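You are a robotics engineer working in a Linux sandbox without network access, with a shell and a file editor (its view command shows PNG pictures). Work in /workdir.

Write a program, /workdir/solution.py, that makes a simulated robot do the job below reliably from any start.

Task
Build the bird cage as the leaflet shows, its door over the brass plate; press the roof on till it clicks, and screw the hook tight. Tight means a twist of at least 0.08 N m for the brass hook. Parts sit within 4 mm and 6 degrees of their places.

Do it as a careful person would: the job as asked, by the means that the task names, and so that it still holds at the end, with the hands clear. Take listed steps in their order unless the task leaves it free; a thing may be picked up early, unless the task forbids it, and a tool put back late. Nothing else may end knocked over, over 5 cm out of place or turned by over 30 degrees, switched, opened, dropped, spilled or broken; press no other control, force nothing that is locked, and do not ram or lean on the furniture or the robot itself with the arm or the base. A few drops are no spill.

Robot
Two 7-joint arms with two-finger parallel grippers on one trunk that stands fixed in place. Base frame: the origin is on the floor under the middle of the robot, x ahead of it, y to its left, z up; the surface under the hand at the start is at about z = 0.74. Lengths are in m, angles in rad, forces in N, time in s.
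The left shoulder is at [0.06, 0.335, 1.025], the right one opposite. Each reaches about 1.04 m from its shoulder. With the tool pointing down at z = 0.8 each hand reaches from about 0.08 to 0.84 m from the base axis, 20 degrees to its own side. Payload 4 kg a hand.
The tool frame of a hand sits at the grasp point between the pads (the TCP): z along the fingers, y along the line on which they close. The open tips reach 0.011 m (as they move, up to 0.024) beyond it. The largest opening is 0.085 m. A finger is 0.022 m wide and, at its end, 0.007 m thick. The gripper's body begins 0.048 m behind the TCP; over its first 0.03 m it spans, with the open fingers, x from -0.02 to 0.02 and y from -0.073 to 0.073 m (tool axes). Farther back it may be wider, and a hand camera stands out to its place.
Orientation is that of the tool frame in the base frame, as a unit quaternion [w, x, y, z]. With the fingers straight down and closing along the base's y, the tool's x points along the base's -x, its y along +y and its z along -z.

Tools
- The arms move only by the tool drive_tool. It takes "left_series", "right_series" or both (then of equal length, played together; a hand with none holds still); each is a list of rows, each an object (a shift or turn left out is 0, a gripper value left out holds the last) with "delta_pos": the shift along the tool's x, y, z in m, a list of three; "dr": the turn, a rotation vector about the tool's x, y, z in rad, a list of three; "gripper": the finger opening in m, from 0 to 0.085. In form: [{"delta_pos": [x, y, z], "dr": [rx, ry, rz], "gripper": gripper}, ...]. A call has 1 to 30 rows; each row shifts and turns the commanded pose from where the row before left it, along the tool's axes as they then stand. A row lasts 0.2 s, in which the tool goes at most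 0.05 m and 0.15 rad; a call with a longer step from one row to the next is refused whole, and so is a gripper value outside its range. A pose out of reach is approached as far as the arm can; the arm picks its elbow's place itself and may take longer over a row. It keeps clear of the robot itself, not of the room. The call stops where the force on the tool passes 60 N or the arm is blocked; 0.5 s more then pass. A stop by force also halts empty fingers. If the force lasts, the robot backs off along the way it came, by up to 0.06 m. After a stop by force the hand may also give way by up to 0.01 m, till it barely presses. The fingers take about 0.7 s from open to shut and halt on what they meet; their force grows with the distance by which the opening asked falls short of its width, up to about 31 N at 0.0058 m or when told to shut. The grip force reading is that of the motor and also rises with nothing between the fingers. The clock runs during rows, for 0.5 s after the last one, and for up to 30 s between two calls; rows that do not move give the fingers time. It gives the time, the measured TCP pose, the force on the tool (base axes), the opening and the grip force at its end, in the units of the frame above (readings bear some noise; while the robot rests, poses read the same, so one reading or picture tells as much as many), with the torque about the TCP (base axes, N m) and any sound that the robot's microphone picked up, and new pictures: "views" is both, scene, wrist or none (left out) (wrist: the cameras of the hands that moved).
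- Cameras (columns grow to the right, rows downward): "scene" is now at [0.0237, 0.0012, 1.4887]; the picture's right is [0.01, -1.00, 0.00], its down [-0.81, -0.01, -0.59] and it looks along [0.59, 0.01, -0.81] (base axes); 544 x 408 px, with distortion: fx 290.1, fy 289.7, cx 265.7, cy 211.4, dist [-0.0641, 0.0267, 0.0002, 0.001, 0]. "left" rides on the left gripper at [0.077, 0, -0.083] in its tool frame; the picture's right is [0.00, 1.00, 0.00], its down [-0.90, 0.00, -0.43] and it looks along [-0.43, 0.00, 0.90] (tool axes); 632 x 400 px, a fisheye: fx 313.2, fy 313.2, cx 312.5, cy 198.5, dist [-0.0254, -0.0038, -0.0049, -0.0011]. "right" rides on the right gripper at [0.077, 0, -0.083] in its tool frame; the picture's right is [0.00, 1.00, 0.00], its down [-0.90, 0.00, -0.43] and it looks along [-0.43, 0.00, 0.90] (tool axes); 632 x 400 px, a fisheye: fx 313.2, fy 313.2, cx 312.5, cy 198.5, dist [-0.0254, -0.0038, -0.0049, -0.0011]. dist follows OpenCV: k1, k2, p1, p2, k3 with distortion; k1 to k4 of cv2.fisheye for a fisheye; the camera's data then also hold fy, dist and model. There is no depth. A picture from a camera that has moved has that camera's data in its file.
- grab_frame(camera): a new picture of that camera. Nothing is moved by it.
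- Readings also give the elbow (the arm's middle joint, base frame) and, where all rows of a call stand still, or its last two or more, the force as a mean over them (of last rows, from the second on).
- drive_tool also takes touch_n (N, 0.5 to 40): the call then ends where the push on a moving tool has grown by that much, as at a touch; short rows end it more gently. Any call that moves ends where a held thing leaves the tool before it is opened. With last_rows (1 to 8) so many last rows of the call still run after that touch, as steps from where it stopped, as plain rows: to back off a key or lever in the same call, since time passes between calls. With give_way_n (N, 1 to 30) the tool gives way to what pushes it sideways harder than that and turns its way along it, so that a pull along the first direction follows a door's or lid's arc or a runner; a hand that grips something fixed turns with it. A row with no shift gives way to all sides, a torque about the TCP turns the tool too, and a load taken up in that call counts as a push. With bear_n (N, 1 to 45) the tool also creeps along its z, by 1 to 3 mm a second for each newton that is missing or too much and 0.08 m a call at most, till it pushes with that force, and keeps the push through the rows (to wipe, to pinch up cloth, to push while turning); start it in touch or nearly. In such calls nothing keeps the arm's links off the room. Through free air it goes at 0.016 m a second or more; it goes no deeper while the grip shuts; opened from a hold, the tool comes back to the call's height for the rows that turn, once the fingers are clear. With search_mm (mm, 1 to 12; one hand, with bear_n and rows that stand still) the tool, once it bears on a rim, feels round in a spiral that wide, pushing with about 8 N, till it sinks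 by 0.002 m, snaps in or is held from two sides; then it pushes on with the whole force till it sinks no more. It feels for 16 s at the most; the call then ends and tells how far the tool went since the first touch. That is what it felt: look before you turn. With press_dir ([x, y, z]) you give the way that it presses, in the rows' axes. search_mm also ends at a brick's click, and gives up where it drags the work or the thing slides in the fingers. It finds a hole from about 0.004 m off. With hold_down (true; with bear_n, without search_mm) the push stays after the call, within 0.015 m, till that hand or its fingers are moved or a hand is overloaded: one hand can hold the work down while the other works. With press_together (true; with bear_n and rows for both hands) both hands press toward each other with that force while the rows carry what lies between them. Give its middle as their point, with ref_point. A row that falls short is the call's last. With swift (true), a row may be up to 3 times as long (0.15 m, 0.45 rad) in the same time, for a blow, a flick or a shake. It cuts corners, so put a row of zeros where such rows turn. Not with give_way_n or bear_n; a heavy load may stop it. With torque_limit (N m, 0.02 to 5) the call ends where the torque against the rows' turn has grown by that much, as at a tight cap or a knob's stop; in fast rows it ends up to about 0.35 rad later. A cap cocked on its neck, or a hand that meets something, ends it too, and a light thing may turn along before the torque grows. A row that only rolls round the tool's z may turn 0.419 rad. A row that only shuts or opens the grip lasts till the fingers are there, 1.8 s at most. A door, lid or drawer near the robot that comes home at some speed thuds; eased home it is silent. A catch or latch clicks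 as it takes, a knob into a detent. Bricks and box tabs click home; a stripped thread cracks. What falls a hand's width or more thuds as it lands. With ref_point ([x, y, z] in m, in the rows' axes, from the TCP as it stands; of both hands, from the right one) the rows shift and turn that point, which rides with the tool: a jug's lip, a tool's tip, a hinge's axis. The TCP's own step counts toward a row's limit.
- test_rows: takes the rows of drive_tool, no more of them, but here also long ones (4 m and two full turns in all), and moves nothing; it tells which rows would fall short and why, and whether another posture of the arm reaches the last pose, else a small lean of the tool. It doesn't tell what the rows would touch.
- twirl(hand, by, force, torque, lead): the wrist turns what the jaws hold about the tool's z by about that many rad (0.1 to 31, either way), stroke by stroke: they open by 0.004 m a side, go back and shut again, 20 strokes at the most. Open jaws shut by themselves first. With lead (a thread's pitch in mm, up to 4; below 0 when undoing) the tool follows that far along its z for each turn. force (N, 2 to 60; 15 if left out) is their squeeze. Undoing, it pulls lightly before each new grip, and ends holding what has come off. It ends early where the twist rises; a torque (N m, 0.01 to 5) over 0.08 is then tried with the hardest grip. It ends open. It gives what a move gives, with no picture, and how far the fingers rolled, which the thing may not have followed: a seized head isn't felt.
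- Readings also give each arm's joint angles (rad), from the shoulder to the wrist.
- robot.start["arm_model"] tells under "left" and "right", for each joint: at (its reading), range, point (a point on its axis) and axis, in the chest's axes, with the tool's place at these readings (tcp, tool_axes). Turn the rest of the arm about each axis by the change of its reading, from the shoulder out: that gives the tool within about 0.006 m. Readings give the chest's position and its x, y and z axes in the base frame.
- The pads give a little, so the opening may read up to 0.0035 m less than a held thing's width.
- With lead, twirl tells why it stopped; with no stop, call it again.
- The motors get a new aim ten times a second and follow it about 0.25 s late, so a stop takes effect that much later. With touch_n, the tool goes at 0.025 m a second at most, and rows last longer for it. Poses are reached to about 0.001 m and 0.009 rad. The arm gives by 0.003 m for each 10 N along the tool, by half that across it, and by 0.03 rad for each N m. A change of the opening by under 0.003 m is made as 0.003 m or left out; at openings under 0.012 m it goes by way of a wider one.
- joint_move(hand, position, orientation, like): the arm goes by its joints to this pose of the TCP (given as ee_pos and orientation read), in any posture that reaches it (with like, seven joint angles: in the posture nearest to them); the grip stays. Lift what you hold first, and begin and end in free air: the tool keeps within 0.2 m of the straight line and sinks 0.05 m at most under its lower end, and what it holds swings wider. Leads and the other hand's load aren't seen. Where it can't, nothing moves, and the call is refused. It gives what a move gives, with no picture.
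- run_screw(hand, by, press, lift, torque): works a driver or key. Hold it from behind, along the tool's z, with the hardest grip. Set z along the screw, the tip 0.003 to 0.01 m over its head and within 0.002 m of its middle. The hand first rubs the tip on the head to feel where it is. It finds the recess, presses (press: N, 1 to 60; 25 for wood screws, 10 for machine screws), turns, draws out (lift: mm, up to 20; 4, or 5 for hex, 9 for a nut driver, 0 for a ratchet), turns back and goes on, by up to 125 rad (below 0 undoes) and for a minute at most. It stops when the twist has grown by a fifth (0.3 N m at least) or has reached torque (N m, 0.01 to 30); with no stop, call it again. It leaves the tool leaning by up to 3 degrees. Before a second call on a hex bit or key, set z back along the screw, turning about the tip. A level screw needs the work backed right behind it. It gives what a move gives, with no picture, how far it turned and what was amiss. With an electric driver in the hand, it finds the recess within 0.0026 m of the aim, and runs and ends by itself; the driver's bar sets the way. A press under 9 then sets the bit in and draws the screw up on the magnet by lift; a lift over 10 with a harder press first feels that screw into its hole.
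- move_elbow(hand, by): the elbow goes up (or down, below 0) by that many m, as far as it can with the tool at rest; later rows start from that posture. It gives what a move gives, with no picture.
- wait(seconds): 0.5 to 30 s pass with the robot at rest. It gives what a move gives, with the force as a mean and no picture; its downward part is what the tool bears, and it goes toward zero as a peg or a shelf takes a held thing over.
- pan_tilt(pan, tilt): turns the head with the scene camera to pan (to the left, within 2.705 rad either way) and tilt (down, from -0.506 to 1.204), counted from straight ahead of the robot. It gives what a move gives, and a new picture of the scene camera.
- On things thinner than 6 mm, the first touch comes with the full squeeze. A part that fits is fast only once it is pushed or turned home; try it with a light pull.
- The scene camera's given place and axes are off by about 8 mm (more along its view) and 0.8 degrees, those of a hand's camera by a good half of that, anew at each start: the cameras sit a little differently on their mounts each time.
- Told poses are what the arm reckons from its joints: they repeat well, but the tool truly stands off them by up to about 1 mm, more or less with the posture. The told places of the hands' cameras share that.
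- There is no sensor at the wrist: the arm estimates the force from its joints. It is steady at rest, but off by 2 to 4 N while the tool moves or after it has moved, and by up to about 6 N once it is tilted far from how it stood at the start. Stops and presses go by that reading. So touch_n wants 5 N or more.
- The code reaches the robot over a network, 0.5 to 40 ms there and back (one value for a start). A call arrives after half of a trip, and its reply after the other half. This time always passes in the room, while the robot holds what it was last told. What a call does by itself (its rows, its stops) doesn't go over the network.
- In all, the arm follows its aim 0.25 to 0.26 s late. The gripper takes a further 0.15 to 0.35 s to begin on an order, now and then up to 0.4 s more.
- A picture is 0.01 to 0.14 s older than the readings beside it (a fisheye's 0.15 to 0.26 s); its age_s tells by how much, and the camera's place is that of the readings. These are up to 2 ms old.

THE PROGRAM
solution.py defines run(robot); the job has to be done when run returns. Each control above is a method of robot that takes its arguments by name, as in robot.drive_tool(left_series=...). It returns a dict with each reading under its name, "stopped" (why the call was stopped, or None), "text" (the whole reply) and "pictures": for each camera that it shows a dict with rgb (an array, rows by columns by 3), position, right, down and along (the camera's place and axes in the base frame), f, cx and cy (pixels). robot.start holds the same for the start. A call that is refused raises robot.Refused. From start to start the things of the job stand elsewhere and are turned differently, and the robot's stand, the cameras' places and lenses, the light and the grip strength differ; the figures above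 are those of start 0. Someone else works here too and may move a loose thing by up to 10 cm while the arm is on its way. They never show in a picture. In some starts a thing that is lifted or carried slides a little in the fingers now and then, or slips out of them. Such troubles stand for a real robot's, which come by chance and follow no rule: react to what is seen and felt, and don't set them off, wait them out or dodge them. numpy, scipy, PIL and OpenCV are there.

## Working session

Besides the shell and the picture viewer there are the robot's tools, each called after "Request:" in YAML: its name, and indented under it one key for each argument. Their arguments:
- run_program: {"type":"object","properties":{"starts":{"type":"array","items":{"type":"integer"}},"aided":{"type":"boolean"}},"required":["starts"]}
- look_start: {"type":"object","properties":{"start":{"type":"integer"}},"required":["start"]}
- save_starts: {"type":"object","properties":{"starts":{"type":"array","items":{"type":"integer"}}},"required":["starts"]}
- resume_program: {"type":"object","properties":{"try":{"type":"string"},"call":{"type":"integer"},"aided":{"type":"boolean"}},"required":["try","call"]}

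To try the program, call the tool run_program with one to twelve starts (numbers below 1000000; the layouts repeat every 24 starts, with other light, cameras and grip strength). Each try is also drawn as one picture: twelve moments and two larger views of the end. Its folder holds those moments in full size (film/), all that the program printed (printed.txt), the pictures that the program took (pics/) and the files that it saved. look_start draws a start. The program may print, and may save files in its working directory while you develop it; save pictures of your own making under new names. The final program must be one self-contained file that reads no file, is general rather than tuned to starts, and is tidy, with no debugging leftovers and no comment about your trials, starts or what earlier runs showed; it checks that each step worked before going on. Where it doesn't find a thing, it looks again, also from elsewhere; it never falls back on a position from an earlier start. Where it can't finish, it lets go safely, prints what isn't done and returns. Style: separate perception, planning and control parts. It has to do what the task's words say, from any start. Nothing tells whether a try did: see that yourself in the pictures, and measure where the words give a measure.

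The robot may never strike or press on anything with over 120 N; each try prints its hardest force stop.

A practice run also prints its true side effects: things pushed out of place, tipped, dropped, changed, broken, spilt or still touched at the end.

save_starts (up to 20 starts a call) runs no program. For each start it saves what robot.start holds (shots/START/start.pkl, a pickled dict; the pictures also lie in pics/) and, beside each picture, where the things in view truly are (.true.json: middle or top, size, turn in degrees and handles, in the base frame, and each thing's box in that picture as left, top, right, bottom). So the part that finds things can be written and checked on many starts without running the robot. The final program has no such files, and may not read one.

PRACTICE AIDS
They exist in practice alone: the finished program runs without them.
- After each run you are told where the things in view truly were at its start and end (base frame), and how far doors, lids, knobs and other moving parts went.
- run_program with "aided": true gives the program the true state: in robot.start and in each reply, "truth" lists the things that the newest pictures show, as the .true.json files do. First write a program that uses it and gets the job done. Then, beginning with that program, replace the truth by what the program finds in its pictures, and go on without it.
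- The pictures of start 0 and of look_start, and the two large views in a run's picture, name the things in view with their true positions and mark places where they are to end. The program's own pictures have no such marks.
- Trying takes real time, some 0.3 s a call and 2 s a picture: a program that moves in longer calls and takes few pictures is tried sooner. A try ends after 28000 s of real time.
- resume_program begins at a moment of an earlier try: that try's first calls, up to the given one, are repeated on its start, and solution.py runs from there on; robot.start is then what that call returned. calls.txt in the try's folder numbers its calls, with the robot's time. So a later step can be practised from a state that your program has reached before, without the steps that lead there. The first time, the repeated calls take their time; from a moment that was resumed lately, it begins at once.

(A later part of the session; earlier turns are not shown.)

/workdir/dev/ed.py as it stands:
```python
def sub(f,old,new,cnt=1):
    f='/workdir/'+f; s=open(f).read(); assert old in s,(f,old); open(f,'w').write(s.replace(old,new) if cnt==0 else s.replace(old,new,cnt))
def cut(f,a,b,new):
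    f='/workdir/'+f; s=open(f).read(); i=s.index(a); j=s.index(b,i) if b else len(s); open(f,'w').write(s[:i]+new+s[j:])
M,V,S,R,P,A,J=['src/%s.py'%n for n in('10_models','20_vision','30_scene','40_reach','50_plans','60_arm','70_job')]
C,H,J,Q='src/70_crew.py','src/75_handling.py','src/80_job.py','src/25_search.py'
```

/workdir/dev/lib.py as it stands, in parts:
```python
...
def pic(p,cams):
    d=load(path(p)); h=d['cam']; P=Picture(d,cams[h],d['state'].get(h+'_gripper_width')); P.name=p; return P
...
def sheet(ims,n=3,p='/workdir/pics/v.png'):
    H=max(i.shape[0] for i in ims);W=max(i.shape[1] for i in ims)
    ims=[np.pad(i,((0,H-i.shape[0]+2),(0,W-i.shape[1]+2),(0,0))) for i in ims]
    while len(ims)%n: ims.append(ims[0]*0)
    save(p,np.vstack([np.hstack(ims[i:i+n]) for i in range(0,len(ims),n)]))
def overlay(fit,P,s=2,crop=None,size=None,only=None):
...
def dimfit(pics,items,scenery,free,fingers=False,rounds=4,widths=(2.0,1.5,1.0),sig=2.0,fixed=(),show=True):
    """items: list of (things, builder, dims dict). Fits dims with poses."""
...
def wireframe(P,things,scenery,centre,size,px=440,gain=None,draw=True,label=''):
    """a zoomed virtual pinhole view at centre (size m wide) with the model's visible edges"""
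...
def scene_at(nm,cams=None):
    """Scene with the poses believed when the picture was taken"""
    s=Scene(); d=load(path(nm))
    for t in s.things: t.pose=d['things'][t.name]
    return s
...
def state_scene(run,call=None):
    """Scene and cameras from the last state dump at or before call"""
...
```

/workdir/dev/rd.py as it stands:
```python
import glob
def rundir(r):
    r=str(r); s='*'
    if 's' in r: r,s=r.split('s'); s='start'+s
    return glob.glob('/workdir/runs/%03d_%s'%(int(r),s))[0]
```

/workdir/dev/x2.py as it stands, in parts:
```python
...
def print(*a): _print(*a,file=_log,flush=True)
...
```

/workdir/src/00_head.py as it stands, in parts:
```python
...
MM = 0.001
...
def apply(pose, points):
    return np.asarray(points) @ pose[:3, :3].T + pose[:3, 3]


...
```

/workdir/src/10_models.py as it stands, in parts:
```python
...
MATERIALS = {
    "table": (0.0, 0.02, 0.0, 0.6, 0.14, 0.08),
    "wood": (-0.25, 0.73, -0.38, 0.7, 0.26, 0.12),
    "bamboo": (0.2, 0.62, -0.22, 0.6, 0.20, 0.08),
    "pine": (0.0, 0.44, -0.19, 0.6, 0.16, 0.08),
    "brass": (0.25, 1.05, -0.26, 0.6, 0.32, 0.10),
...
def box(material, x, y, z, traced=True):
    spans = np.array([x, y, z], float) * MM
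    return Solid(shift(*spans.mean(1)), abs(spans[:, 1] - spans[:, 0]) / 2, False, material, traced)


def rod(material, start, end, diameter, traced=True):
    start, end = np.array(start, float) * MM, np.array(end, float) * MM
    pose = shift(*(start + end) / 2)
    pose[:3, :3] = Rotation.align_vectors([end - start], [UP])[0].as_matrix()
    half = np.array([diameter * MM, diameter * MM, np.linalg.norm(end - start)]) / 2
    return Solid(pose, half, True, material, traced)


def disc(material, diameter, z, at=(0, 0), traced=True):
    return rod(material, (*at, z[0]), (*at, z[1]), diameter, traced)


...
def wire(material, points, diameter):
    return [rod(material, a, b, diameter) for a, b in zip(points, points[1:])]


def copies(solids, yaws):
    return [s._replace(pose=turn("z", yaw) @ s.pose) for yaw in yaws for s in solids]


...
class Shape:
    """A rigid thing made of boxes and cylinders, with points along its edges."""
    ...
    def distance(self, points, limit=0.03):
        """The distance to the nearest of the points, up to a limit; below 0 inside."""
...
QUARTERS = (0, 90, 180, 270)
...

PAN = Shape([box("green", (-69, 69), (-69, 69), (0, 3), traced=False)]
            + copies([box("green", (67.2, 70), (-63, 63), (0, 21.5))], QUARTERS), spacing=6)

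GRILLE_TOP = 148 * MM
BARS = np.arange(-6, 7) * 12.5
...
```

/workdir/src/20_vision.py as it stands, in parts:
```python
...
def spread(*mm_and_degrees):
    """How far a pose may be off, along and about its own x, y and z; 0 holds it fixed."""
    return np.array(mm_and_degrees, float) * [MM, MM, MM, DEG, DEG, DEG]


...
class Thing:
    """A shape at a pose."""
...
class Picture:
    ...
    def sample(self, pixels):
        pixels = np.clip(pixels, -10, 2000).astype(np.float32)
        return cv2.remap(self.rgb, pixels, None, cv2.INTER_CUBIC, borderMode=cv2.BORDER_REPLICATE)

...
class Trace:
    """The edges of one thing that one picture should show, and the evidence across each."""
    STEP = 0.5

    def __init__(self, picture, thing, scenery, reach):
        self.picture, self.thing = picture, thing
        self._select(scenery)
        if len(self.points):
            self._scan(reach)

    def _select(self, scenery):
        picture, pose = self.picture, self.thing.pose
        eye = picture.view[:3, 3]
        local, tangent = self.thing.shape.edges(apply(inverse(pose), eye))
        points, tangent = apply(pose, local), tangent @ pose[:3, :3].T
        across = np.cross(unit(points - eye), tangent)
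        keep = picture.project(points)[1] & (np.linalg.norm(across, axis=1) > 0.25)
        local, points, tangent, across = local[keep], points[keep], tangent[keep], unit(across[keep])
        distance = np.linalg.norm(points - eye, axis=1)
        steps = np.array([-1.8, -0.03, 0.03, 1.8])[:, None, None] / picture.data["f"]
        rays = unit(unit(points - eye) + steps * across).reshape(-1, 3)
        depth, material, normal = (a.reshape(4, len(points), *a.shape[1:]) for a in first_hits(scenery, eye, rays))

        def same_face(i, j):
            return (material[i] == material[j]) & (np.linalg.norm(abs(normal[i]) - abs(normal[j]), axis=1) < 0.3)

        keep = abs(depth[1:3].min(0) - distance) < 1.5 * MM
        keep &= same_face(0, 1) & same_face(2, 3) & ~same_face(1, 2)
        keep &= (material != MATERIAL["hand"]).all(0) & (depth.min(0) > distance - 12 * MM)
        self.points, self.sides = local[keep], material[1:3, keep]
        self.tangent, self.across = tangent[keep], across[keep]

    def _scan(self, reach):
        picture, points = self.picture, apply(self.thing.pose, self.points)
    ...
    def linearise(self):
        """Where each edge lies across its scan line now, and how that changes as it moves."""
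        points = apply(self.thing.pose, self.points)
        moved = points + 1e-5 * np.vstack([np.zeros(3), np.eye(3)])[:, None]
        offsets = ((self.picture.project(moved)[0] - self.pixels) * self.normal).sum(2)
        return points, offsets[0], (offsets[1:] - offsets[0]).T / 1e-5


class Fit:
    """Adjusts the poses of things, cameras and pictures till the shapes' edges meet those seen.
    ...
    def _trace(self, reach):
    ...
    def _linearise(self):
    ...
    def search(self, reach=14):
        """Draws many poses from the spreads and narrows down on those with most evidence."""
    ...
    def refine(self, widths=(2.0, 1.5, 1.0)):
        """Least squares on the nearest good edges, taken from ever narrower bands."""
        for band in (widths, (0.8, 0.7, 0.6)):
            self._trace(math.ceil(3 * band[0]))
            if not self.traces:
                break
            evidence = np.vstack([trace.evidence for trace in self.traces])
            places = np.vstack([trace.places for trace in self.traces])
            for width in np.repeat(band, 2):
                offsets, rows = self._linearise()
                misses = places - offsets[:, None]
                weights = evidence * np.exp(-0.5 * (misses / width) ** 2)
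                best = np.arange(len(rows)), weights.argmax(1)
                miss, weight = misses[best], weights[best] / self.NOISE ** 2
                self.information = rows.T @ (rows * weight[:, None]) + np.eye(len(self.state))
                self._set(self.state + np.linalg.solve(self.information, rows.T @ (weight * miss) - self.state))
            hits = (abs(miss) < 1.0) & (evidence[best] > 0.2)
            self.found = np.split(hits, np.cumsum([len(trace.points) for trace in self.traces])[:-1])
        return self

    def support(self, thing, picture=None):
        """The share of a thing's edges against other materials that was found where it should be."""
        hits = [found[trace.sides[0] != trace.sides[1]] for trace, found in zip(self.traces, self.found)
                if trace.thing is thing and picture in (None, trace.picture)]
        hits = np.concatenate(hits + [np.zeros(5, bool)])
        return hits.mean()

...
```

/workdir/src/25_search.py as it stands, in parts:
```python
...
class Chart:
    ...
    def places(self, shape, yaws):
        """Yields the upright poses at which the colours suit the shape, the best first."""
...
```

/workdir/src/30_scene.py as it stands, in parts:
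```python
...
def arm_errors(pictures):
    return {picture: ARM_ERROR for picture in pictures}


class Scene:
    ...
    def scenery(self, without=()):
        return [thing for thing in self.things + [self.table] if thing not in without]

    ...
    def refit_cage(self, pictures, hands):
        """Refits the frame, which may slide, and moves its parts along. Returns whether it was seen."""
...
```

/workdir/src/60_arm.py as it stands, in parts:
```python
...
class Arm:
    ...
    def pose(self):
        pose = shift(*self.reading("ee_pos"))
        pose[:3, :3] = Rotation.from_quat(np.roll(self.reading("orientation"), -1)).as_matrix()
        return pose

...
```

Request:
resume_program:
  try: "028_start0"
  call: 327
  aided: true

```text
start 0: the program ran to its end; ended at 1016 s after 267 calls; force stops 0; side effects: cage cup0 is still touched; picture: runs/029_start0/film.png
truly, at the start (base frame, m): side grille middle [0.72, 0.22, 0.832], turned -92.0 degrees; side grille middle [0.775, 0.218, 0.832], turned -92.0 degrees; back grille middle [0.844, 0.216, 0.832], turned -92.0 degrees; front grille middle [0.659, 0.222, 0.832], turned -92.0 degrees; sliding door middle [0.466, -0.299, 0.794], turned -90.0 degrees; floor pan middle [0.557, 0.195, 0.751], turned -89.0 degrees; wooden perch middle [0.511, 0.378, 0.772], turned -86.0 degrees; seed cup middle [0.48, -0.171, 0.755], turned -105.0 degrees; seed cup middle [0.55, -0.269, 0.755], turned -101.0 degrees; cage roof middle [0.728, -0.295, 0.771], turned -78.0 degrees; brass hook middle [0.476, -0.369, 0.79], turned 0.0 degrees; door holder middle [0.475, -0.324, 0.761], turned -90.0 degrees; perch holder middle [0.511, 0.378, 0.757], turned -86.0 degrees; cage frame middle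 [0.615, -0.02, 0.834], turned -90.0 degrees
truly, at the end (base frame, m): side grille middle [0.614, -0.109, 0.844], turned -1.0 degrees; side grille middle [0.616, 0.067, 0.844], turned 179.0 degrees; back grille middle [0.691, -0.022, 0.844], turned 89.0 degrees; front grille middle [0.659, 0.235, 0.832], turned -97.0 degrees; sliding door middle [0.466, -0.299, 0.794], turned -90.0 degrees; floor pan middle [0.615, -0.021, 0.769], turned -91.0 degrees; wooden perch middle [0.511, 0.378, 0.772], turned -86.0 degrees; seed cup middle [0.687, 0.021, 0.877], turned 157.0 degrees; seed cup middle [0.55, -0.269, 0.755], turned -101.0 degrees; cage roof middle [0.728, -0.295, 0.771], turned -78.0 degrees; brass hook middle [0.476, -0.369, 0.79], turned 0.0 degrees; cage frame middle [0.616, -0.021, 0.834], turned -91.0 degrees; grille holder middle [0.748, 0.223, 0.765], turned -97.0 degrees; cage leaflet middle [0.993, -0.059, 0.873], turned -88.0 degrees; perch holder middle [0.511, 0.378, 0.757], turned -86.0 degrees; door holder middle [0.475, -0.324, 0.761], turned -90.0 degrees
```

```bash
cd /workdir && sed -n '/== TEST/,$p' runs/029_start0/log.txt | grep -E "TEST|PATH|OUT|SEEN|LANDED|TRUE|>>|HOLD|bear|touch_n': 12" | sed -E 's/ +/ /g; s/ q \[.*//' | awk '/HOLD/{h=$0; next} /TEST|OUT|SEEN/{if(h&&/SEEN|OUT/)print h; h=""} {print}' | cut -c1-210
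```

```text
== TEST tilt 1.5 0
 #38 r drive 20 {'touch_n': 12} [0.6751, 0.018, 0.8888] F [-2.9, -3.3, 6.6] [0.03, 0.17, 0.13] w 0.0359
 PATH None
 >> stopped in row 4 (right hand): the force on the tool changed by as much as was asked; the commanded pose now lies on the row's line, as far along as the tool got
 HOLD [-0.5 0.1 1.6 0.4 0.2 0.2] 2.1s
 OUT above seat 8.2
 TRUE [0.687, 0.022, 0.866] 0 est [0.69 0.02 0.86]
 HOLD [-0.6 0.4 2. 0.1 0.2 0.2] 2.3s
 SEEN above 8.0 tilt 0.4
== TEST tilt -1.5 0
 #55 r drive 20 {'touch_n': 12} [0.673, 0.0179, 0.8886] F [-1.5, -2.6, 9.2] [-0.13, 0.34, 0.18] w 0.0359
 PATH None
 >> stopped in row 5 (right hand): the force on the tool changed by as much as was asked; the commanded pose now lies on the row's line, as far along as the tool got
 HOLD [-0.8 0.5 1.7 0.5 0.4 0.5] 2.2s
 OUT above seat 7.7
 TRUE [0.684, 0.022, 0.866] 2 est [0.68 0.02 0.86]
 HOLD [-0. 0.5 1.5 0.7 -1.2 0.7] 2.2s
 SEEN above 8.4 tilt 2.0
== TEST tilt 0 1.5
 #72 r drive 20 {'touch_n': 12} [0.6735, 0.0182, 0.8849] F [0.2, -2.6, 0.3] [0.02, 0.28, 0.09] w 0.0359
 PATH None
 HOLD [-0.8 0.4 2.1 0.6 -1.3 0.5] 2.3s
 OUT above seat -0.6
 TRUE [0.685, 0.023, 0.857] 0 est [0.68 0.02 0.85]
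 HOLD [-0.8 0.4 2.6 0.5 -1.2 0.5] 2.3s
 SEEN above -1.0 tilt 0.4
== TEST tilt 0 -1.5
 #89 r drive 20 {'touch_n': 12} [0.6726, 0.0165, 0.8841] F [1.0, -0.2, 1.2] [-0.07, 0.46, 0.27] w 0.0359
 PATH None
 HOLD [-0.3 0.5 2.3 0.6 -1.2 0.8] 2.2s
 OUT above seat -0.3
 TRUE [0.684, 0.021, 0.858] 0 est [0.68 0.02 0.85]
 HOLD [-0.4 0.7 2. 0.6 -1.2 0.9] 2.2s
 SEEN above -0.0 tilt 0.3
== TEST tilt 1.2 1.2
 #116 r drive 20 {'touch_n': 12} [0.6757, 0.0196, 0.8856] F [0.6, -1.5, 1.7] [-0.07, 0.43, 0.16] w 0.0359
 PATH None
 HOLD [-0.7 0.4 2.5 0.8 -1.3 0.8] 2.3s
 OUT above seat -1.2
 TRUE [0.687, 0.024, 0.858] 1 est [0.69 0.02 0.85]
 HOLD [-0.4 0.6 2.1 0.4 -1.1 0.6] 2.5s
 SEEN above -0.5 tilt 0.6
== TEST tilt -1.2 -1.2
 #133 r drive 19 {'touch_n': 12} [0.6736, 0.0186, 0.8886] F [-0.1, -0.8, 7.9] [-0.26, 0.4, 0.06] w 0.0359
 PATH None
 >> stopped in row 7 (right hand): the force on the tool changed by as much as was asked; the commanded pose now lies on the row's line, as far along as the tool got
 HOLD [-0.2 0.4 1.7 0.6 -1.1 0.8] 2.4s
 OUT above seat -0.3
 TRUE [0.686, 0.022, 0.858] 0 est [0.68 0.02 0.86]
 HOLD [-0.3 0.6 1.3 0.9 -0.8 1.2] 2.4s
 SEEN above 0.3 tilt 0.4
== TEST feel4 1.5 0
 >> stopped in row 11 (right hand): the force on the tool changed by as much as was asked; the commanded pose now lies on the row's line, as far along as the tool got
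 LANDED 8.8
 #160 r drive 5 {'bear_n': 4, 'search_mm': 3, 'press_dir': [-0.5855374780418697, -0.03163570449480553, 0.8100278044669114]} [0.675, 0.0186, 0.8793] F [1.1, -3.0, 3.6] [-0.01, 0.66, 0.26] w 0.0359
 >> the right tool went since the first touch: [-0.0013, 0.0003, -0.0091] | stopped in row 5 (right hand): it sank and bears again, or is held from two sides; the commanded pose is now the measured one
 #161 r drive 4 {'bear_n': 1, 'press_dir': [-0.5855374780418697, -0.03163570449480553, 0.8100278044669114]} [0.6749, 0.0183, 0.8821] F [0.5, -3.1, 2.4] [-0.04, 0.56, 0.29] w 0.0359
 HOLD [-0.5 0.6 1.8 0.9 -1. 1.2] 2.3s
 OUT above seat 2.5
 TRUE [0.687, 0.022, 0.86] 0 est [0.69 0.02 0.86]
 HOLD [-0.3 0.4 1.5 1. -1. 1.1] 2.5s
 SEEN above 2.7 tilt 0.4
== TEST feel4 -2 0
 >> stopped in row 12 (right hand): the force on the tool changed by as much as was asked; the commanded pose now lies on the row's line, as far along as the tool got
 LANDED 8.7
 #177 r drive 5 {'bear_n': 4, 'search_mm': 3, 'press_dir': [-0.5859906152920481, -0.02139841559219069, 0.8100352502205014]} [0.6738, 0.0184, 0.8795] F [1.3, -1.2, 2.2] [-0.22, 0.5, -0.05] w 0.0359
 >> the right tool went since the first touch: [0.0001, 0.0005, -0.0087] | stopped in row 5 (right hand): it sank and bears again, or is held from two sides; the commanded pose is now the measured one
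 #178 r drive 4 {'bear_n': 1, 'press_dir': [-0.5859906152920481, -0.02139841559219069, 0.8100352502205014]} [0.6737, 0.0182, 0.8813] F [0.9, -1.2, 1.6] [-0.18, 0.45, -0.07] w 0.0359
 HOLD [-0.4 0.5 1.8 0.8 -0.9 1.1] 2.4s
 OUT above seat 1.8
 TRUE [0.685, 0.022, 0.859] 0 est [0.68 0.02 0.86]
 HOLD [-0.3 0.4 1.6 1. -1. 1.1] 2.6s
 SEEN above 2.1 tilt 0.2
== TEST feel4 0 2
 >> stopped in row 12 (right hand): the force on the tool changed by as much as was asked; the commanded pose now lies on the row's line, as far along as the tool got
 LANDED 9.4
 #194 r drive 5 {'bear_n': 4, 'search_mm': 3, 'press_dir': [-0.5868210160288184, -0.026073464667674365, 0.8092967747292268]} [0.6761, 0.0174, 0.8794] F [-1.0, -1.3, 3.2] [-0.17, 0.53, 0.0] w 0.0359
 >> the right tool went since the first touch: [0.0007, -0.0023, -0.009] | stopped in row 5 (right hand): it sank and bears again, or is held from two sides; the commanded pose is now the measured one
 #195 r drive 4 {'bear_n': 1, 'press_dir': [-0.5868210160288184, -0.026073464667674365, 0.8092967747292268]} [0.6762, 0.0172, 0.8825] F [-0.7, -1.7, 2.0] [-0.07, 0.46, -0.07] w 0.0359
 HOLD [-0.3 0.5 2. 0.8 -1. 0.8] 2.4s
 OUT above seat 3.1
 TRUE [0.688, 0.021, 0.86] 0 est [0.69 0.02 0.86]
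 HOLD [-0.6 0.4 2.1 1.1 -1.1 1. ] 2.2s
 SEEN above 2.6 tilt 0.3
== TEST feel8 0 -2
 >> stopped in row 11 (right hand): the force on the tool changed by as much as was asked; the commanded pose now lies on the row's line, as far along as the tool got
 LANDED 9.0
 #222 r drive 5 {'bear_n': 8, 'search_mm': 3, 'press_dir': [-0.5854177286038399, -0.03223691443534926, 0.810090651954464]} [0.6752, 0.0183, 0.8793] F [0.1, -2.2, 2.8] [-0.08, 0.42, 0.1] w 0.0359
 >> the right tool went since the first touch: [-0.0003, 0.0018, -0.009] | stopped in row 5 (right hand): it sank and bears again, or is held from two sides; the commanded pose is now the measured one
 #223 r drive 4 {'bear_n': 1, 'press_dir': [-0.5854177286038399, -0.03223691443534926, 0.810090651954464]} [0.6751, 0.0188, 0.881] F [0.0, -2.0, 2.0] [-0.12, 0.39, 0.04] w 0.0359
 HOLD [-0.5 0.5 1.5 1.1 -1. 1. ] 2.2s
 OUT above seat 1.7
 TRUE [0.687, 0.023, 0.859] 1 est [0.69 0.02 0.86]
 HOLD [-0.2 0.7 1.5 1.1 -0.7 1.2] 2.4s
 SEEN above 2.2 tilt 0.3
== TEST feel8 1.5 0
 >> stopped in row 10 (right hand): the force on the tool changed by as much as was asked; the commanded pose now lies on the row's line, as far along as the tool got
 LANDED 9.2
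 #239 r drive 5 {'bear_n': 8, 'search_mm': 3, 'press_dir': [-0.577323713939782, -0.03053923972102425, 0.8159440447481913]} [0.6741, 0.0152, 0.8793] F [0.2, -1.6, 3.3] [-0.1, 0.23, 0.27] w 0.0359
 >> the right tool went since the first touch: [-0.0026, -0.0026, -0.0091] | stopped in row 5 (right hand): it sank and bears again, or is held from two sides; the commanded pose is now the measured one
 #240 r drive 4 {'bear_n': 1, 'press_dir': [-0.577323713939782, -0.03053923972102425, 0.8159440447481913]} [0.6743, 0.0151, 0.8813] F [0.1, -2.5, 2.0] [-0.08, 0.29, 0.31] w 0.0359
 HOLD [-0.5 0.6 1.6 1.3 -0.8 1.3] 2.2s
 OUT above seat 2.0
 TRUE [0.686, 0.019, 0.859] 1 est [0.69 0.02 0.86]
 HOLD [-0.3 0.7 1.6 1.2 -0.3 1.3] 2.4s
 SEEN above 2.4 tilt 0.8
== TEST feel8 -2 0
 >> stopped in row 11 (right hand): the force on the tool changed by as much as was asked; the commanded pose now lies on the row's line, as far along as the tool got
 LANDED 8.6
 #261 r drive 5 {'bear_n': 8, 'search_mm': 3, 'press_dir': [-0.5700554218048445, -0.032784983201421924, 0.8209518627467652]} [0.6751, 0.0164, 0.8794] F [-0.8, -0.7, 2.0] [-0.23, 0.3, 0.13] w 0.0359
 >> the right tool went since the first touch: [0.0011, -0.0002, -0.0089] | stopped in row 5 (right hand): it sank and bears again, or is held from two sides; the commanded pose is now the measured one
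 #262 r drive 4 {'bear_n': 1, 'press_dir': [-0.5700554218048445, -0.032784983201421924, 0.8209518627467652]} [0.6749, 0.0165, 0.8805] F [-0.7, -0.9, 1.3] [-0.19, 0.29, 0.11] w 0.0359
 HOLD [-0.7 0.8 1.8 1. -0.1 1.2] 2.2s
 OUT above seat 1.0
 TRUE [0.686, 0.02, 0.858] 0 est [0.69 0.02 0.86]
 HOLD [-0.7 0.6 2.2 1.1 0.3 1.2] 2.3s
 SEEN above 0.6 tilt 0.5
```

```bash
cd /workdir && grep -E "p0[0-9]+ .*floor pan|FIT floor pan" runs/028_start1/log.txt | head -24 | cut -c1-130; cat > dev/t1.py <<'E'
exec(open('/workdir/dev/lib.py').read())
ims=[]
for run,k in (('28s1',int(sys.argv[1])),('28s0',int(sys.argv[2]))):
    _,cams=state_scene(run); s=scene_at(run+'/p%03d'%(k+2))
    for j in (k,k+1):
        p=pic(run+'/p%03d'%j,cams); s=scene_at(run+'/p%03d'%j); print(j,p.data['tag'],p.data['cam'])
        for dr in (0,1): ims.append(wireframe(p,[s.pan],s.scenery()+[Thing('h',p.pads,p.tool)],s.pan.pose[:3,3]+(0,0,.01),0.23,330,draw=dr))
sheet(ims,4)
E
grep -E "p0[0-9]+ .*insert floor pan" runs/028_start[01]/log.txt | head -20
```

```text
  #46 p010 left run floor pan
     FIT floor pan:0.52 | floor pan [-0.3 -0.9  0.   0.   0.  -0.3] n 135
  #49 p011 left run floor pan
     FIT floor pan:0.69 | floor pan [0.  1.  0.  0.  0.  0.3] n 125
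  #55 p012 left lift floor pan
     FIT floor pan:0.60 | floor pan [ 0.4 -0.4 -0.3  0.9 -0.5  0. ] n 101
  #60 p013 left carry_over floor pan
  #62 p014 right carry_over floor pan
     FIT floor pan:0.58/0.07 cage frame:0.76/0.85 | floor pan [-0.7  0.1 -1.5  0.4  0.4 -0.2] cage frame [0. 0. 0. 0. 0. 0.] n 563
     FIT floor pan:0.61/0.07 cage frame:0.76/0.86 | floor pan [-0.7  0.1 -1.6  0.4  0.5 -0.2] cage frame [0. 0. 0. 0. 0. 0.] n 563
  #66 p015 left insert floor pan
  #68 p016 right insert floor pan
     FIT floor pan:0.33/0.45 cage frame:0.66/0.81 | floor pan [ 0.4  1.2  0.4 -0.1 -0.3  0.3] cage frame [0. 0. 0. 0. 0. 0.] n 588
     FIT floor pan:0.32/0.45 cage frame:0.70/0.80 | floor pan [ 0.3  1.2  0.3 -0.1 -0.3  0.3] cage frame [0. 0. 0. 0. 0. 0.] n 582
     FIT floor pan:0.37/0.42 cage frame:0.72/0.81 | floor pan [ 0.2  1.2  0.4 -0.1 -0.3  0.3] cage frame [0. 0. 0. 0. 0. 0.] n 583
  #71 p017 left insert floor pan
  #73 p018 right insert floor pan
     FIT floor pan:0.15/0.34 cage frame:0.69/0.79 | floor pan [ 0.1  0.1  0.1  0.2 -0.1  0.1] cage frame [0. 0. 0. 0. 0. 0.] n 591
     FIT floor pan:0.16/0.36 cage frame:0.69/0.79 | floor pan [-0.   0.1  0.   0.2 -0.1  0.1] cage frame [0. 0. 0. 0. 0. 0.] n 589
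     FIT floor pan:0.25/0.37 cage frame:0.71/0.79 | floor pan [-0.2 -0.2  0.9 -0.3 -0.2  0. ] cage frame [0. 0. 0. 0. 0. 0.] n 578
  #106 p023 left run floor pan
     FIT floor pan:0.77 | floor pan [-0.7 -0.1  0.   0.   0.   0.4] n 135
  #109 p024 left run floor pan
     FIT floor pan:0.70 | floor pan [ 0.  -0.8  0.   0.   0.  -0. ] n 136
runs/028_start0/log.txt:  #80 p019 left insert floor pan
runs/028_start0/log.txt:  #82 p020 right insert floor pan
runs/028_start0/log.txt:  #85 p021 left insert floor pan
runs/028_start0/log.txt:  #87 p022 right insert floor pan
runs/028_start1/log.txt:  #66 p015 left insert floor pan
runs/028_start1/log.txt:  #68 p016 right insert floor pan
runs/028_start1/log.txt:  #71 p017 left insert floor pan
runs/028_start1/log.txt:  #73 p018 right insert floor pan
runs/028_start1/log.txt:  #126 p028 left insert floor pan
runs/028_start1/log.txt:  #128 p029 right insert floor pan
runs/028_start1/log.txt:  #131 p030 left insert floor pan
runs/028_start1/log.txt:  #133 p031 right insert floor pan
runs/028_start1/log.txt:  #136 p032 left insert floor pan
runs/028_start1/log.txt:  #138 p033 right insert floor pan
runs/028_start1/log.txt:  #191 p043 left insert floor pan
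runs/028_start1/log.txt:  #193 p044 right insert floor pan
runs/028_start1/log.txt:  #196 p045 left insert floor pan
runs/028_start1/log.txt:  #198 p046 right insert floor pan
runs/028_start1/log.txt:  #201 p047 left insert floor pan
runs/028_start1/log.txt:  #203 p048 right insert floor pan
```

```bash
cd /workdir && cat > dev/t1.py <<'E'
exec(open('/workdir/dev/lib.py').read())
ims=[]
for run,j,k in (('28s1',11,12),('28s1',12,13),('28s1',14,15),('28s1',17,17),('28s1',18,18),('28s0',22,22)):
    _,cams=state_scene(run)
    p=pic(run+'/p%03d'%j,cams); s=scene_at(run+'/p%03d'%(k if j>13 else j))
    for dr in (0,1): ims.append(wireframe(p,[s.pan],s.scenery()+[Thing('h',p.pads,p.tool)],s.pan.pose[:3,3]+(0,0,.01),0.2,350,draw=dr))
sheet(ims,4)
E
python3 dev/t1.py
```

```text
(no output)
```

View /workdir/pics/v.png

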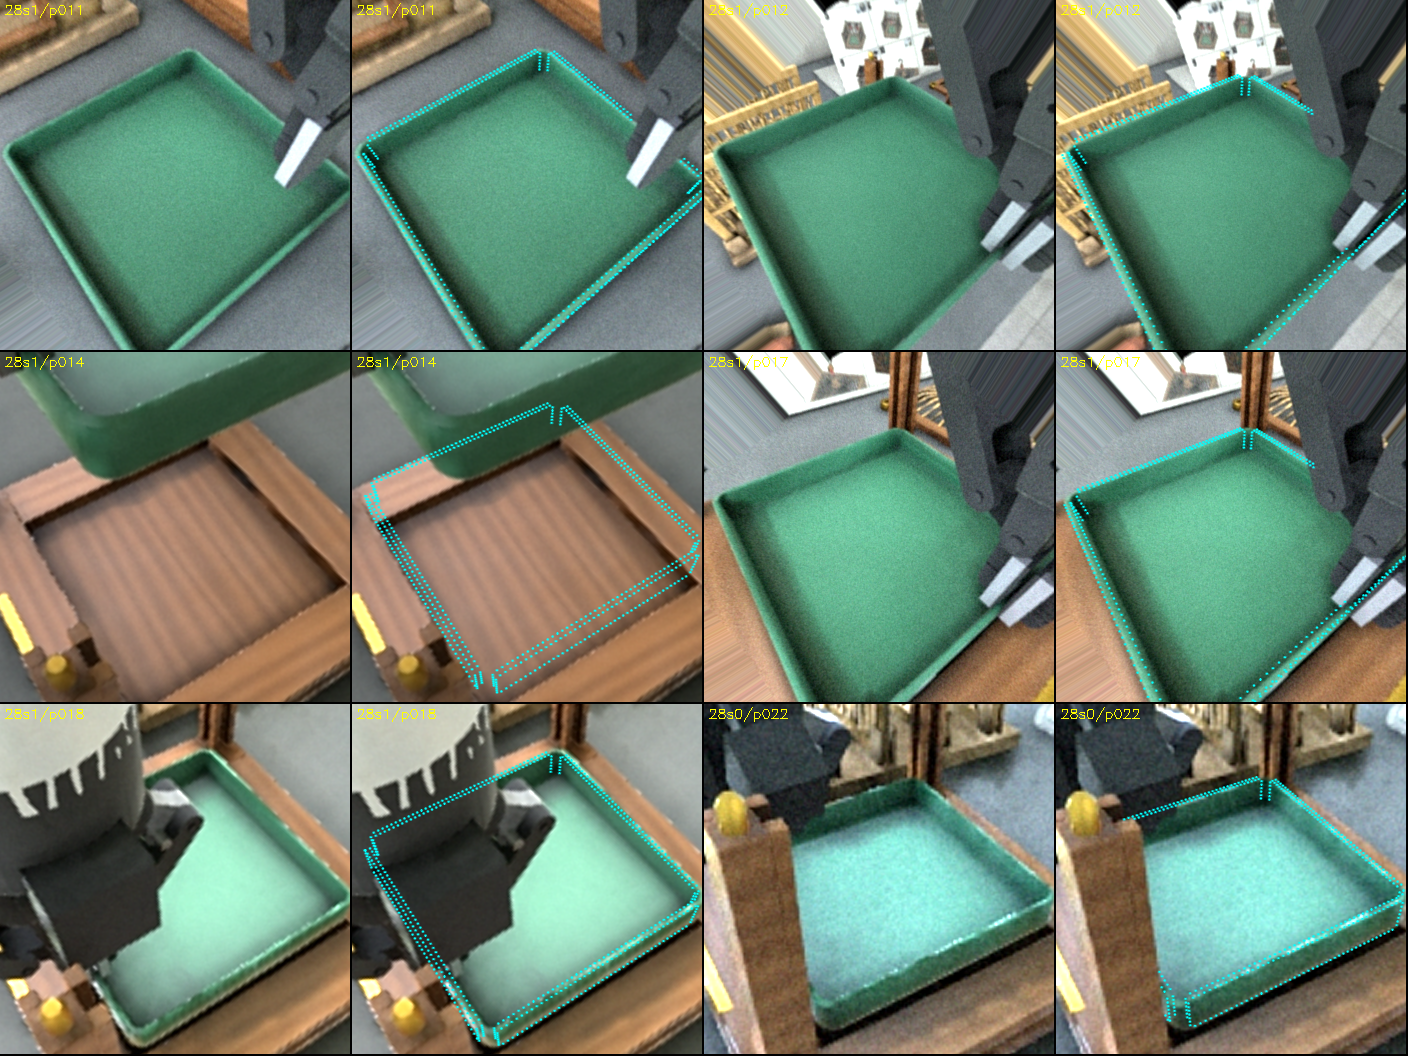

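```bash
cd /workdir && cat > dev/t1.py <<'E'
exec(open('/workdir/dev/lib.py').read())
def pan(h=68.5,c=64,z=20,d=3,fh=67,fd=6,fz=3):
    return Shape([box("green", (-67, 67), (-67, 67), (0, 3), traced=False)]
      + copies([box("green", (h-d/2+.2, h+d/2-.2), (-c, c), (3, z), traced=False), rod("green",(h,-c,z),(h,c,z),d), rod("green",(h,c,z),(c,h,z),d),
                rod("green",(fh,-c,fz),(fh,c,fz),fd), disc("green",2*(h-c)+d-.4,(3,z),(c,c),traced=False)._replace(bore=(h-c-d/2+.2)*MM)][:4], QUARTERS), spacing=5)
ims=[]
for run,groups in (('28s1',[(11,),(12,),(13,14),(15,16),(17,18),(28,29),(45,46)]),('28s0',[(17,18),(19,20),(21,22),(23,24)])):
  _,cams=state_scene(run)
  for g in groups:
    P=[pic(run+'/p%03d'%j,cams) for j in g]
    if 'pan' not in P[0].data['tag']: print('skip',g,P[0].data['tag']); continue
    s=scene_at(run+'/p%03d'%g[0]); hand=Thing('h',P[0].pads,P[0].tool); sc=s.scenery([s.pan])+[hand]
    free={s.pan:spread(2,2,2 if g!=(11,) else 0,1,1,1),**arm_errors(P)}
    if len(g)>1: s.refit_cage(P,[hand])
    p0=s.pan.pose; f=Fit(P,[s.pan],sc,free).search().refine(); old=[f.support(s.pan,p) for p in P]
    s.pan.shape=pan(); s.pan.pose=p0; f=Fit(P,[s.pan],sc,free).search().refine(); new=[f.support(s.pan,p) for p in P]
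    print(run,g,np.array(old),np.array(new),end=' ')
    if len(g)>1:
        f=dimfit(P,[([s.pan],pan,dict(h=68.5,c=64,z=20,d=3,fh=67,fd=6,fz=3))],sc,free,fixed=('z','d','fd'))
        if g in((17,18),(21,22),(13,14)): ims+=[overlay(f,p,crop=True,size=440) for p in P]
    else: print()
sheet(ims,3)
E
python3 dev/t1.py
```

```text
28s1 (11,) [0.79] [0.42] 
28s1 (12,) [0.6] [0.53] 
28s1 (13, 14) [0.62 0.26] [0.49 0.64] h=68.8(0.4) c=62.5(0.7) fh=67.5(0.4) fz=4.5(0.5)  rms 0.33
28s1 (15, 16) [0.33 0.48] [0.35 0.5 ] h=68.6(0.4) c=63.0(0.6) fh=66.3(0.4) fz=3.1(1.8)  rms 0.33
28s1 (17, 18) [0.24 0.38] [0.18 0.42] h=68.5(0.4) c=64.4(0.9) fh=66.4(0.4) fz=3.6(1.7)  rms 0.4
28s1 (28, 29) [0.41 0.46] [0.47 0.56] h=69.0(0.4) c=62.8(0.6) fh=66.4(0.8) fz=3.2(1.9)  rms 0.36
28s1 (45, 46) [0.47 0.39] [0.45 0.38] h=68.8(0.4) c=63.6(1.1) fh=68.2(0.6) fz=2.1(1.7)  rms 0.34
28s0 (17, 18) [0.16 0.82] [0.24 0.91] h=69.1(0.6) c=63.5(1.4) fh=67.5(0.6) fz=3.4(0.3)  rms 0.27
28s0 (19, 20) [0.59 0.34] [0.6  0.45] h=68.8(0.7) c=64.1(1.2) fh=67.2(0.6) fz=3.7(0.9)  rms 0.32
28s0 (21, 22) [0.49 0.28] [0.47 0.41] h=69.0(0.6) c=64.2(0.8) fh=67.5(0.6) fz=3.4(1.8)  rms 0.34
28s0 (23, 24) [0.64 0.5 ] [0.35 0.8 ] h=68.2(0.5) c=63.8(0.7) fh=69.5(0.5) fz=3.2(2.0)  rms 0.3
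```

View /workdir/pics/v.png

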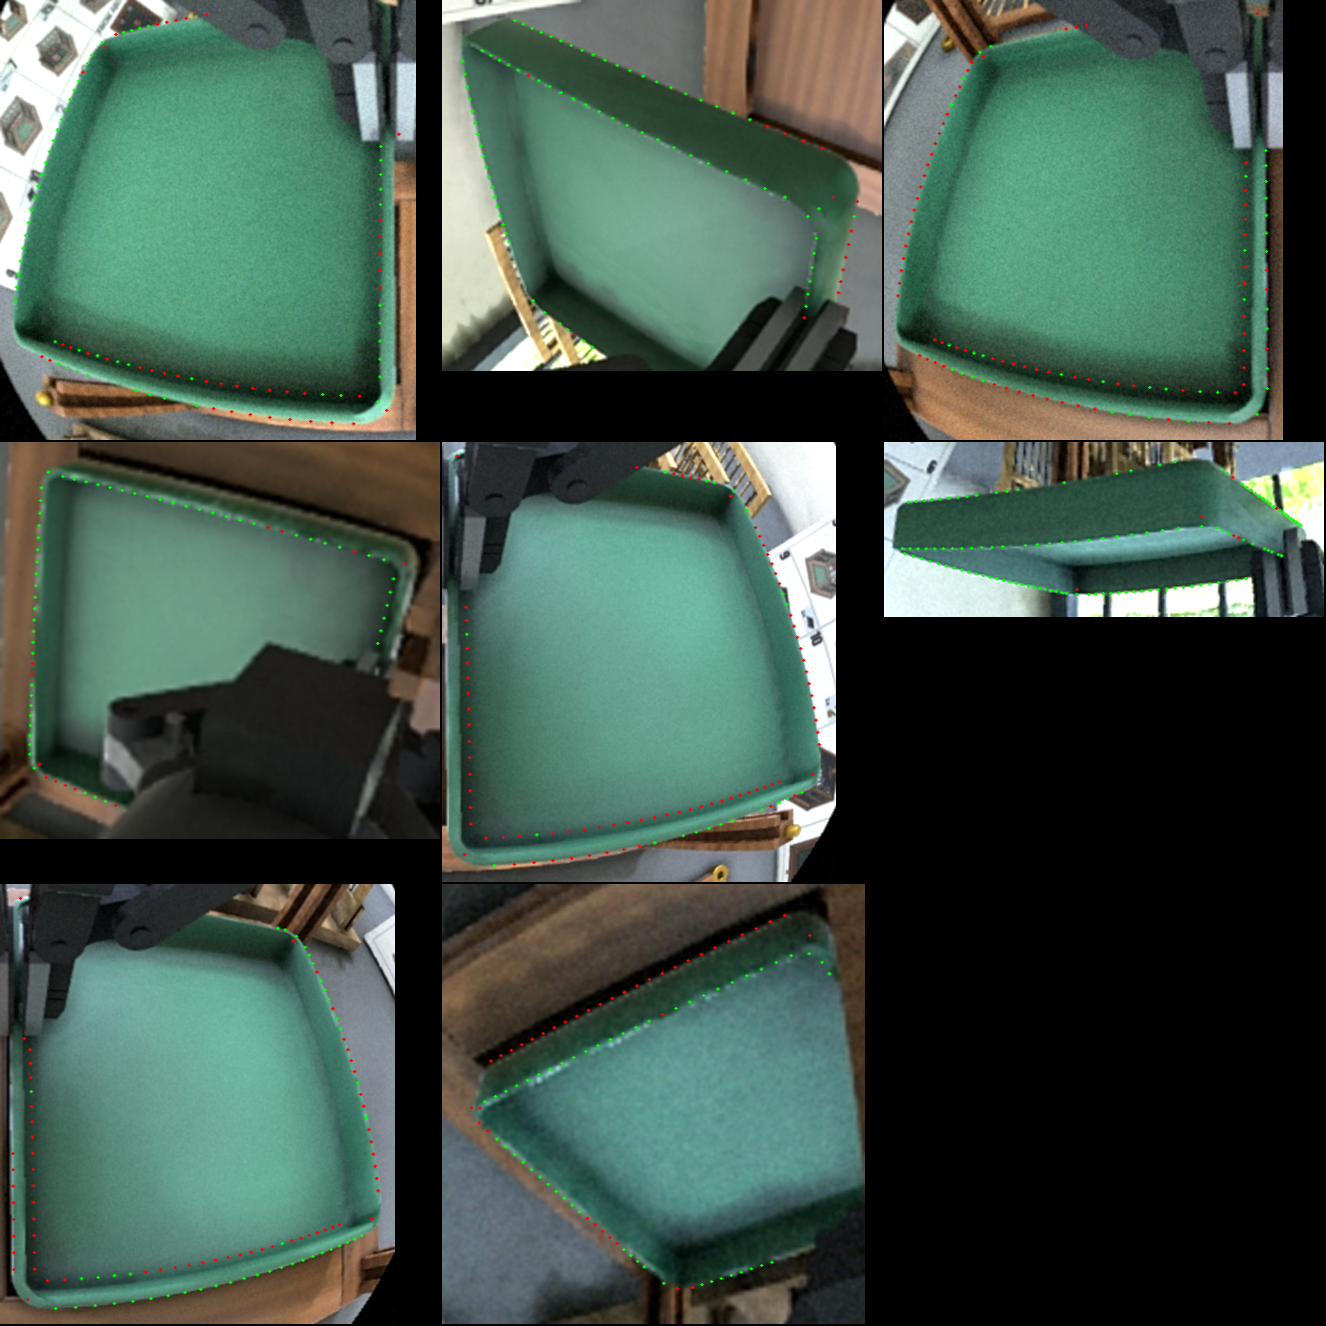

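```bash
cd /workdir && python3 - <<'E'
exec(open('dev/ed.py').read())
sub(V,'''        self.tangent, self.across = tangent[keep], across[keep]
''','''        self.tangent, self.across = tangent[keep], across[keep]
        self.grain = np.clip(self.SHAPE_ERROR * picture.data["f"] / distance[keep], 1, 2)      # pixels
''')
sub(V,'''    STEP = 0.5
''','''    STEP = 0.5
    SHAPE_ERROR = 0.6 * MM
''')
sub(V,'self._trace(math.ceil(3 * band[0]))','self._trace(math.ceil(4 * band[0]))')
sub(V,'''            for width in np.repeat(band, 2):
                offsets, rows = self._linearise()
                misses = places - offsets[:, None]
                weights = evidence * np.exp(-0.5 * (misses / width) ** 2)''','''            grain = np.concatenate([trace.grain for trace in self.traces])
            for width in np.repeat(band, 2):
                offsets, rows = self._linearise()
                misses = places - offsets[:, None]
                weights = evidence * np.exp(-0.5 * (misses / (width * grain[:, None])) ** 2)''')
sub(V,'hits = (abs(miss) < 1.0) &','hits = (abs(miss) < grain) &')
E
cat > dev/t1.py <<'E'
exec(open('/workdir/dev/lib.py').read())
def pan(h=68.8,c=63,z=20.3,d=2.6,fh=68.6,fd=3,fz=1.7):
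    return Shape([box("green", (-67, 67), (-67, 67), (0, 3), traced=False)]
      + copies([box("green", (h-d/2+.1, h+d/2-.1), (-c, c), (2, z), traced=False), rod("green",(h,-c,z),(h,c,z),d), rod("green",(h,c,z),(c,h,z),d),
                rod("green",(fh,-c,fz),(fh,c,fz),fd)], QUARTERS), spacing=5)
for run,groups in (('28s1',[(10,),(11,),(12,),(13,14),(15,16),(17,18),(28,29),(45,46)]),('28s0',[(17,18),(19,20),(21,22),(23,24)])):
  _,cams=state_scene(run)
  for g in groups:
    P=[pic(run+'/p%03d'%j,cams) for j in g]
    s=scene_at(run+'/p%03d'%g[0]); hand=Thing('h',P[0].pads,P[0].tool); sc=s.scenery([s.pan])+[hand]
    free={s.pan:spread(2,2,2 if g[0]>11 else 0,1,1,1),**arm_errors(P)}
    if len(g)>1: s.refit_cage(P,[hand])
    p0=s.pan.pose; f=Fit(P,[s.pan],sc,free).search().refine(); old=[f.support(s.pan,p) for p in P]; a=s.pan.pose
    s.pan.shape=pan(); s.pan.pose=p0; f=Fit(P,[s.pan],sc,free).search().refine(); new=[f.support(s.pan,p) for p in P]
    t=[t for t in P[-1].data['truth'] if 'pan' in t['name']]
    print(run,g,np.array(old),np.array(new),*([(apply(q,(0,0,.011))-t[0]['centre'])*1000 for q in (a,s.pan.pose)] if t else []),end=' ')
    if len(g)>1: f=dimfit(P,[([s.pan],pan,dict(h=68.8,c=63,z=20.3,d=2.6,fh=68.6,fd=3,fz=1.7))],sc,free,fixed=('z','fd'))
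    else: print()
E
python3 dev/t1.py
```

```text
28s1 (10,) [0.65] [0.81] [-1.69 -1.19 -0.  ] [-1.47  0.16 -0.  ] 
28s1 (11,) [0.79] [0.76] [-1.82 -0.76 -0.  ] [-1.71 -0.9  -0.  ] 
28s1 (12,) [0.58] [0.66] [-0.74  0.57 -1.03] [-0.44  0.51 -0.62] 
28s1 (13, 14) [0.57 0.48] [0.64 0.54] [-0.68  0.98 -0.53] [-0.03  0.96 -2.01] h=69.1(0.4) c=62.9(1.1) d=2.8(0.6) fh=68.9(0.5) fz=1.7(2.0)  rms 0.33
28s1 (15, 16) [0.27 0.43] [0.21 0.48] [-0.79  0.06 -0.35] [-1.13 -0.71  0.24] h=69.1(0.4) c=63.1(0.7) d=3.2(0.8) fh=68.6(2.0) fz=1.7(2.0)  rms 0.37
28s1 (17, 18) [0.2  0.36] [0.19 0.38] [-0.21 -0.18 -0.68] [-0.42 -1.1  -0.4 ] h=68.9(0.4) c=63.1(0.7) d=3.1(0.8) fh=70.1(0.6) fz=0.9(1.4)  rms 0.37
28s1 (28, 29) [0.4  0.46] [0.42 0.54] [-1.17 -0.1  -0.42] [-0.59 -0.76  0.29] h=68.9(0.4) c=63.4(0.9) d=3.2(0.7) fh=68.6(2.0) fz=1.7(2.0)  rms 0.44
28s1 (45, 46) [0.5  0.37] [0.4  0.38] [-0.35  0.03 -0.98] [-0.15 -0.76 -0.56] h=68.7(0.4) c=63.6(0.7) d=3.4(0.7) fh=69.8(0.6) fz=2.3(1.5)  rms 0.39
28s0 (17, 18) [0.16 0.85] [0.22 0.89] [ 1.76  2.36 -1.52] [-0.    0.82 -0.9 ] h=69.4(0.6) c=62.9(1.5) d=2.4(0.9) fh=69.0(1.0) fz=2.2(0.7)  rms 0.26
28s0 (19, 20) [0.62 0.34] [0.61 0.43] [-0.06  1.09  0.22] [ 0.53  0.78 -0.18] h=69.0(0.7) c=63.7(1.1) d=2.8(0.7) fh=68.6(2.0) fz=1.7(2.0)  rms 0.29
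28s0 (21, 22) [0.39 0.26] [0.58 0.42] [ 1.75  1.02 -1.16] [-0.26  0.41 -0.38] h=69.2(0.6) c=63.3(1.0) d=2.9(0.7) fh=68.6(2.0) fz=1.7(2.0)  rms 0.3
28s0 (23, 24) [0.57 0.48] [0.79 0.84] [-0.33  1.85 -1.1 ] [-0.3   0.12 -0.09] h=68.8(0.5) c=64.2(0.7) d=2.8(0.5) fh=68.8(0.6) fz=1.7(2.0)  rms 0.28
```

```bash
cd /workdir && python3 - <<'E'
exec(open('dev/ed.py').read())
cut(M,'PAN = Shape(','GRILLE_TOP','''PAN = Shape([box("green", (-67, 67), (-67, 67), (0, 3), traced=False)]
            + copies([box("green", (67.6, 70.3), (-63.3, 63.3), (2, 20.3), traced=False),
                      rod("green", (68.9, -63.3, 1.7), (68.9, 63.3, 1.7), 3)]
                     + wire("green", [(69, -63.3, 20.3), (69, 63.3, 20.3), (63.3, 69, 20.3)], 3), QUARTERS), spacing=5)

''')
E
cat > dev/t1.py <<'E'
exec(open('/workdir/dev/lib.py').read())
run='28s1'; g=(17,18)
_,cams=state_scene(run)
P=[pic(run+'/p%03d'%j,cams) for j in g]
s=scene_at(run+'/p%03d'%g[0]); hand=Thing('h',P[0].pads,P[0].tool); sc=s.scenery([s.pan])+[hand]
free={s.pan:spread(2,2,2,1,1,1),**arm_errors(P)}
s.refit_cage(P,[hand]); f=Fit(P,[s.pan],sc,free).search().refine()
t=f.traces[0]; off=t.linearise()[1]; names=list(MATERIALS)
for i in range(0,len(t.points),2):
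    if t.sides[0,i]==t.sides[1,i]: continue
    j=t.evidence[i].argmax(); c=P[0].sample((t.pixels[i]+np.array([-3,-1,1,3])[:,None]*t.normal[i])[None])[0]
    print(t.pixels[i].round(),names[t.sides[0,i]],names[t.sides[1,i]],'ev %.2f at %.1f g %.1f'%(t.evidence[i,j],t.places[i,j]-off[i],t.grain[i]),c.round().astype(int).tolist())
E
python3 dev/t1.py
```

```text
[524. 319.] green wood ev 0.53 at -0.3 g 1.0 [[37, 69, 56], [53, 72, 57], [36, 36, 22], [38, 27, 18]]
[539. 311.] green wood ev 0.54 at 1.1 g 1.0 [[24, 52, 41], [32, 58, 43], [53, 54, 39], [67, 45, 30]]
[547. 302.] green wood ev 0.04 at -0.7 g 1.0 [[28, 60, 46], [45, 66, 55], [60, 62, 55], [71, 69, 62]]
[554. 289.] green table ev 0.13 at -1.0 g 1.0 [[32, 68, 54], [47, 75, 66], [69, 82, 76], [76, 83, 84]]
[560. 276.] green table ev 0.26 at -0.3 g 1.0 [[33, 69, 57], [46, 75, 63], [67, 82, 77], [72, 80, 81]]
[567. 261.] green table ev 0.10 at -0.1 g 1.0 [[38, 79, 61], [49, 81, 71], [61, 80, 75], [70, 78, 77]]
[573. 246.] green table ev 0.11 at -0.4 g 1.0 [[45, 84, 66], [56, 85, 72], [66, 81, 78], [75, 79, 82]]
[579. 230.] green table ev 0.20 at -0.4 g 1.0 [[38, 76, 60], [50, 78, 68], [67, 84, 78], [70, 74, 77]]
[585. 213.] green table ev 0.13 at -0.4 g 1.0 [[40, 78, 60], [50, 82, 68], [67, 80, 76], [69, 75, 77]]
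[590. 196.] green table ev 0.06 at 2.0 g 1.1 [[38, 75, 57], [59, 88, 74], [70, 83, 78], [68, 74, 76]]
[595. 178.] green table ev 0.09 at 0.5 g 1.1 [[39, 76, 56], [54, 83, 72], [67, 81, 78], [70, 78, 77]]
[600. 159.] green table ev 0.13 at 0.3 g 1.1 [[33, 71, 56], [53, 83, 71], [66, 79, 73], [70, 77, 76]]
[604. 139.] green table ev 0.07 at 0.4 g 1.1 [[40, 74, 61], [62, 90, 81], [72, 86, 85], [75, 79, 82]]
[606. 120.] green table ev 0.08 at -2.1 g 1.1 [[31, 64, 49], [55, 82, 71], [77, 89, 87], [78, 83, 84]]
[583.  66.] green wood ev 0.14 at 1.3 g 1.2 [[40, 75, 57], [57, 83, 67], [81, 79, 62], [83, 64, 48]]
[570.  61.] green wood ev 0.16 at 1.5 g 1.3 [[41, 73, 57], [59, 86, 67], [73, 72, 55], [76, 57, 42]]
[556.  55.] green wood ev 0.21 at 1.5 g 1.4 [[44, 74, 57], [54, 79, 63], [77, 80, 61], [70, 55, 37]]
[540.  49.] green wood ev 0.16 at 1.3 g 1.4 [[44, 76, 59], [60, 83, 66], [70, 72, 52], [73, 55, 38]]
[522.  43.] green wood ev 0.20 at 0.5 g 1.5 [[41, 73, 57], [56, 79, 61], [69, 63, 47], [75, 60, 43]]
[501.  37.] green wood ev 0.19 at 0.5 g 1.6 [[46, 78, 60], [56, 78, 62], [67, 62, 45], [72, 58, 41]]
[479.  32.] green wood ev 0.21 at 0.3 g 1.7 [[45, 78, 61], [62, 83, 66], [64, 58, 45], [82, 63, 52]]
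[454.  26.] green wood ev 0.18 at -0.1 g 1.7 [[50, 88, 71], [64, 90, 74], [67, 62, 50], [76, 61, 52]]
[426.  21.] green wood ev 0.21 at -0.2 g 1.8 [[55, 95, 78], [67, 89, 71], [61, 53, 46], [72, 59, 47]]
[396.  17.] green wood ev 0.22 at -0.4 g 1.9 [[58, 99, 83], [62, 84, 68], [60, 55, 45], [71, 56, 47]]
[364.  14.] green wood ev 0.19 at -0.3 g 1.9 [[60, 97, 80], [67, 87, 71], [62, 58, 46], [73, 58, 52]]
[323.  23.] green wood ev 0.38 at 4.2 g 1.9 [[70, 103, 92], [66, 98, 85], [64, 95, 84], [64, 81, 71]]
[312. 235.] green rubber ev 0.63 at 0.2 g 1.7 [[33, 60, 46], [36, 55, 46], [31, 38, 36], [46, 46, 50]]
[320. 344.] green wood ev 0.12 at -2.3 g 1.2 [[33, 48, 38], [57, 62, 47], [71, 58, 42], [71, 54, 41]]
```

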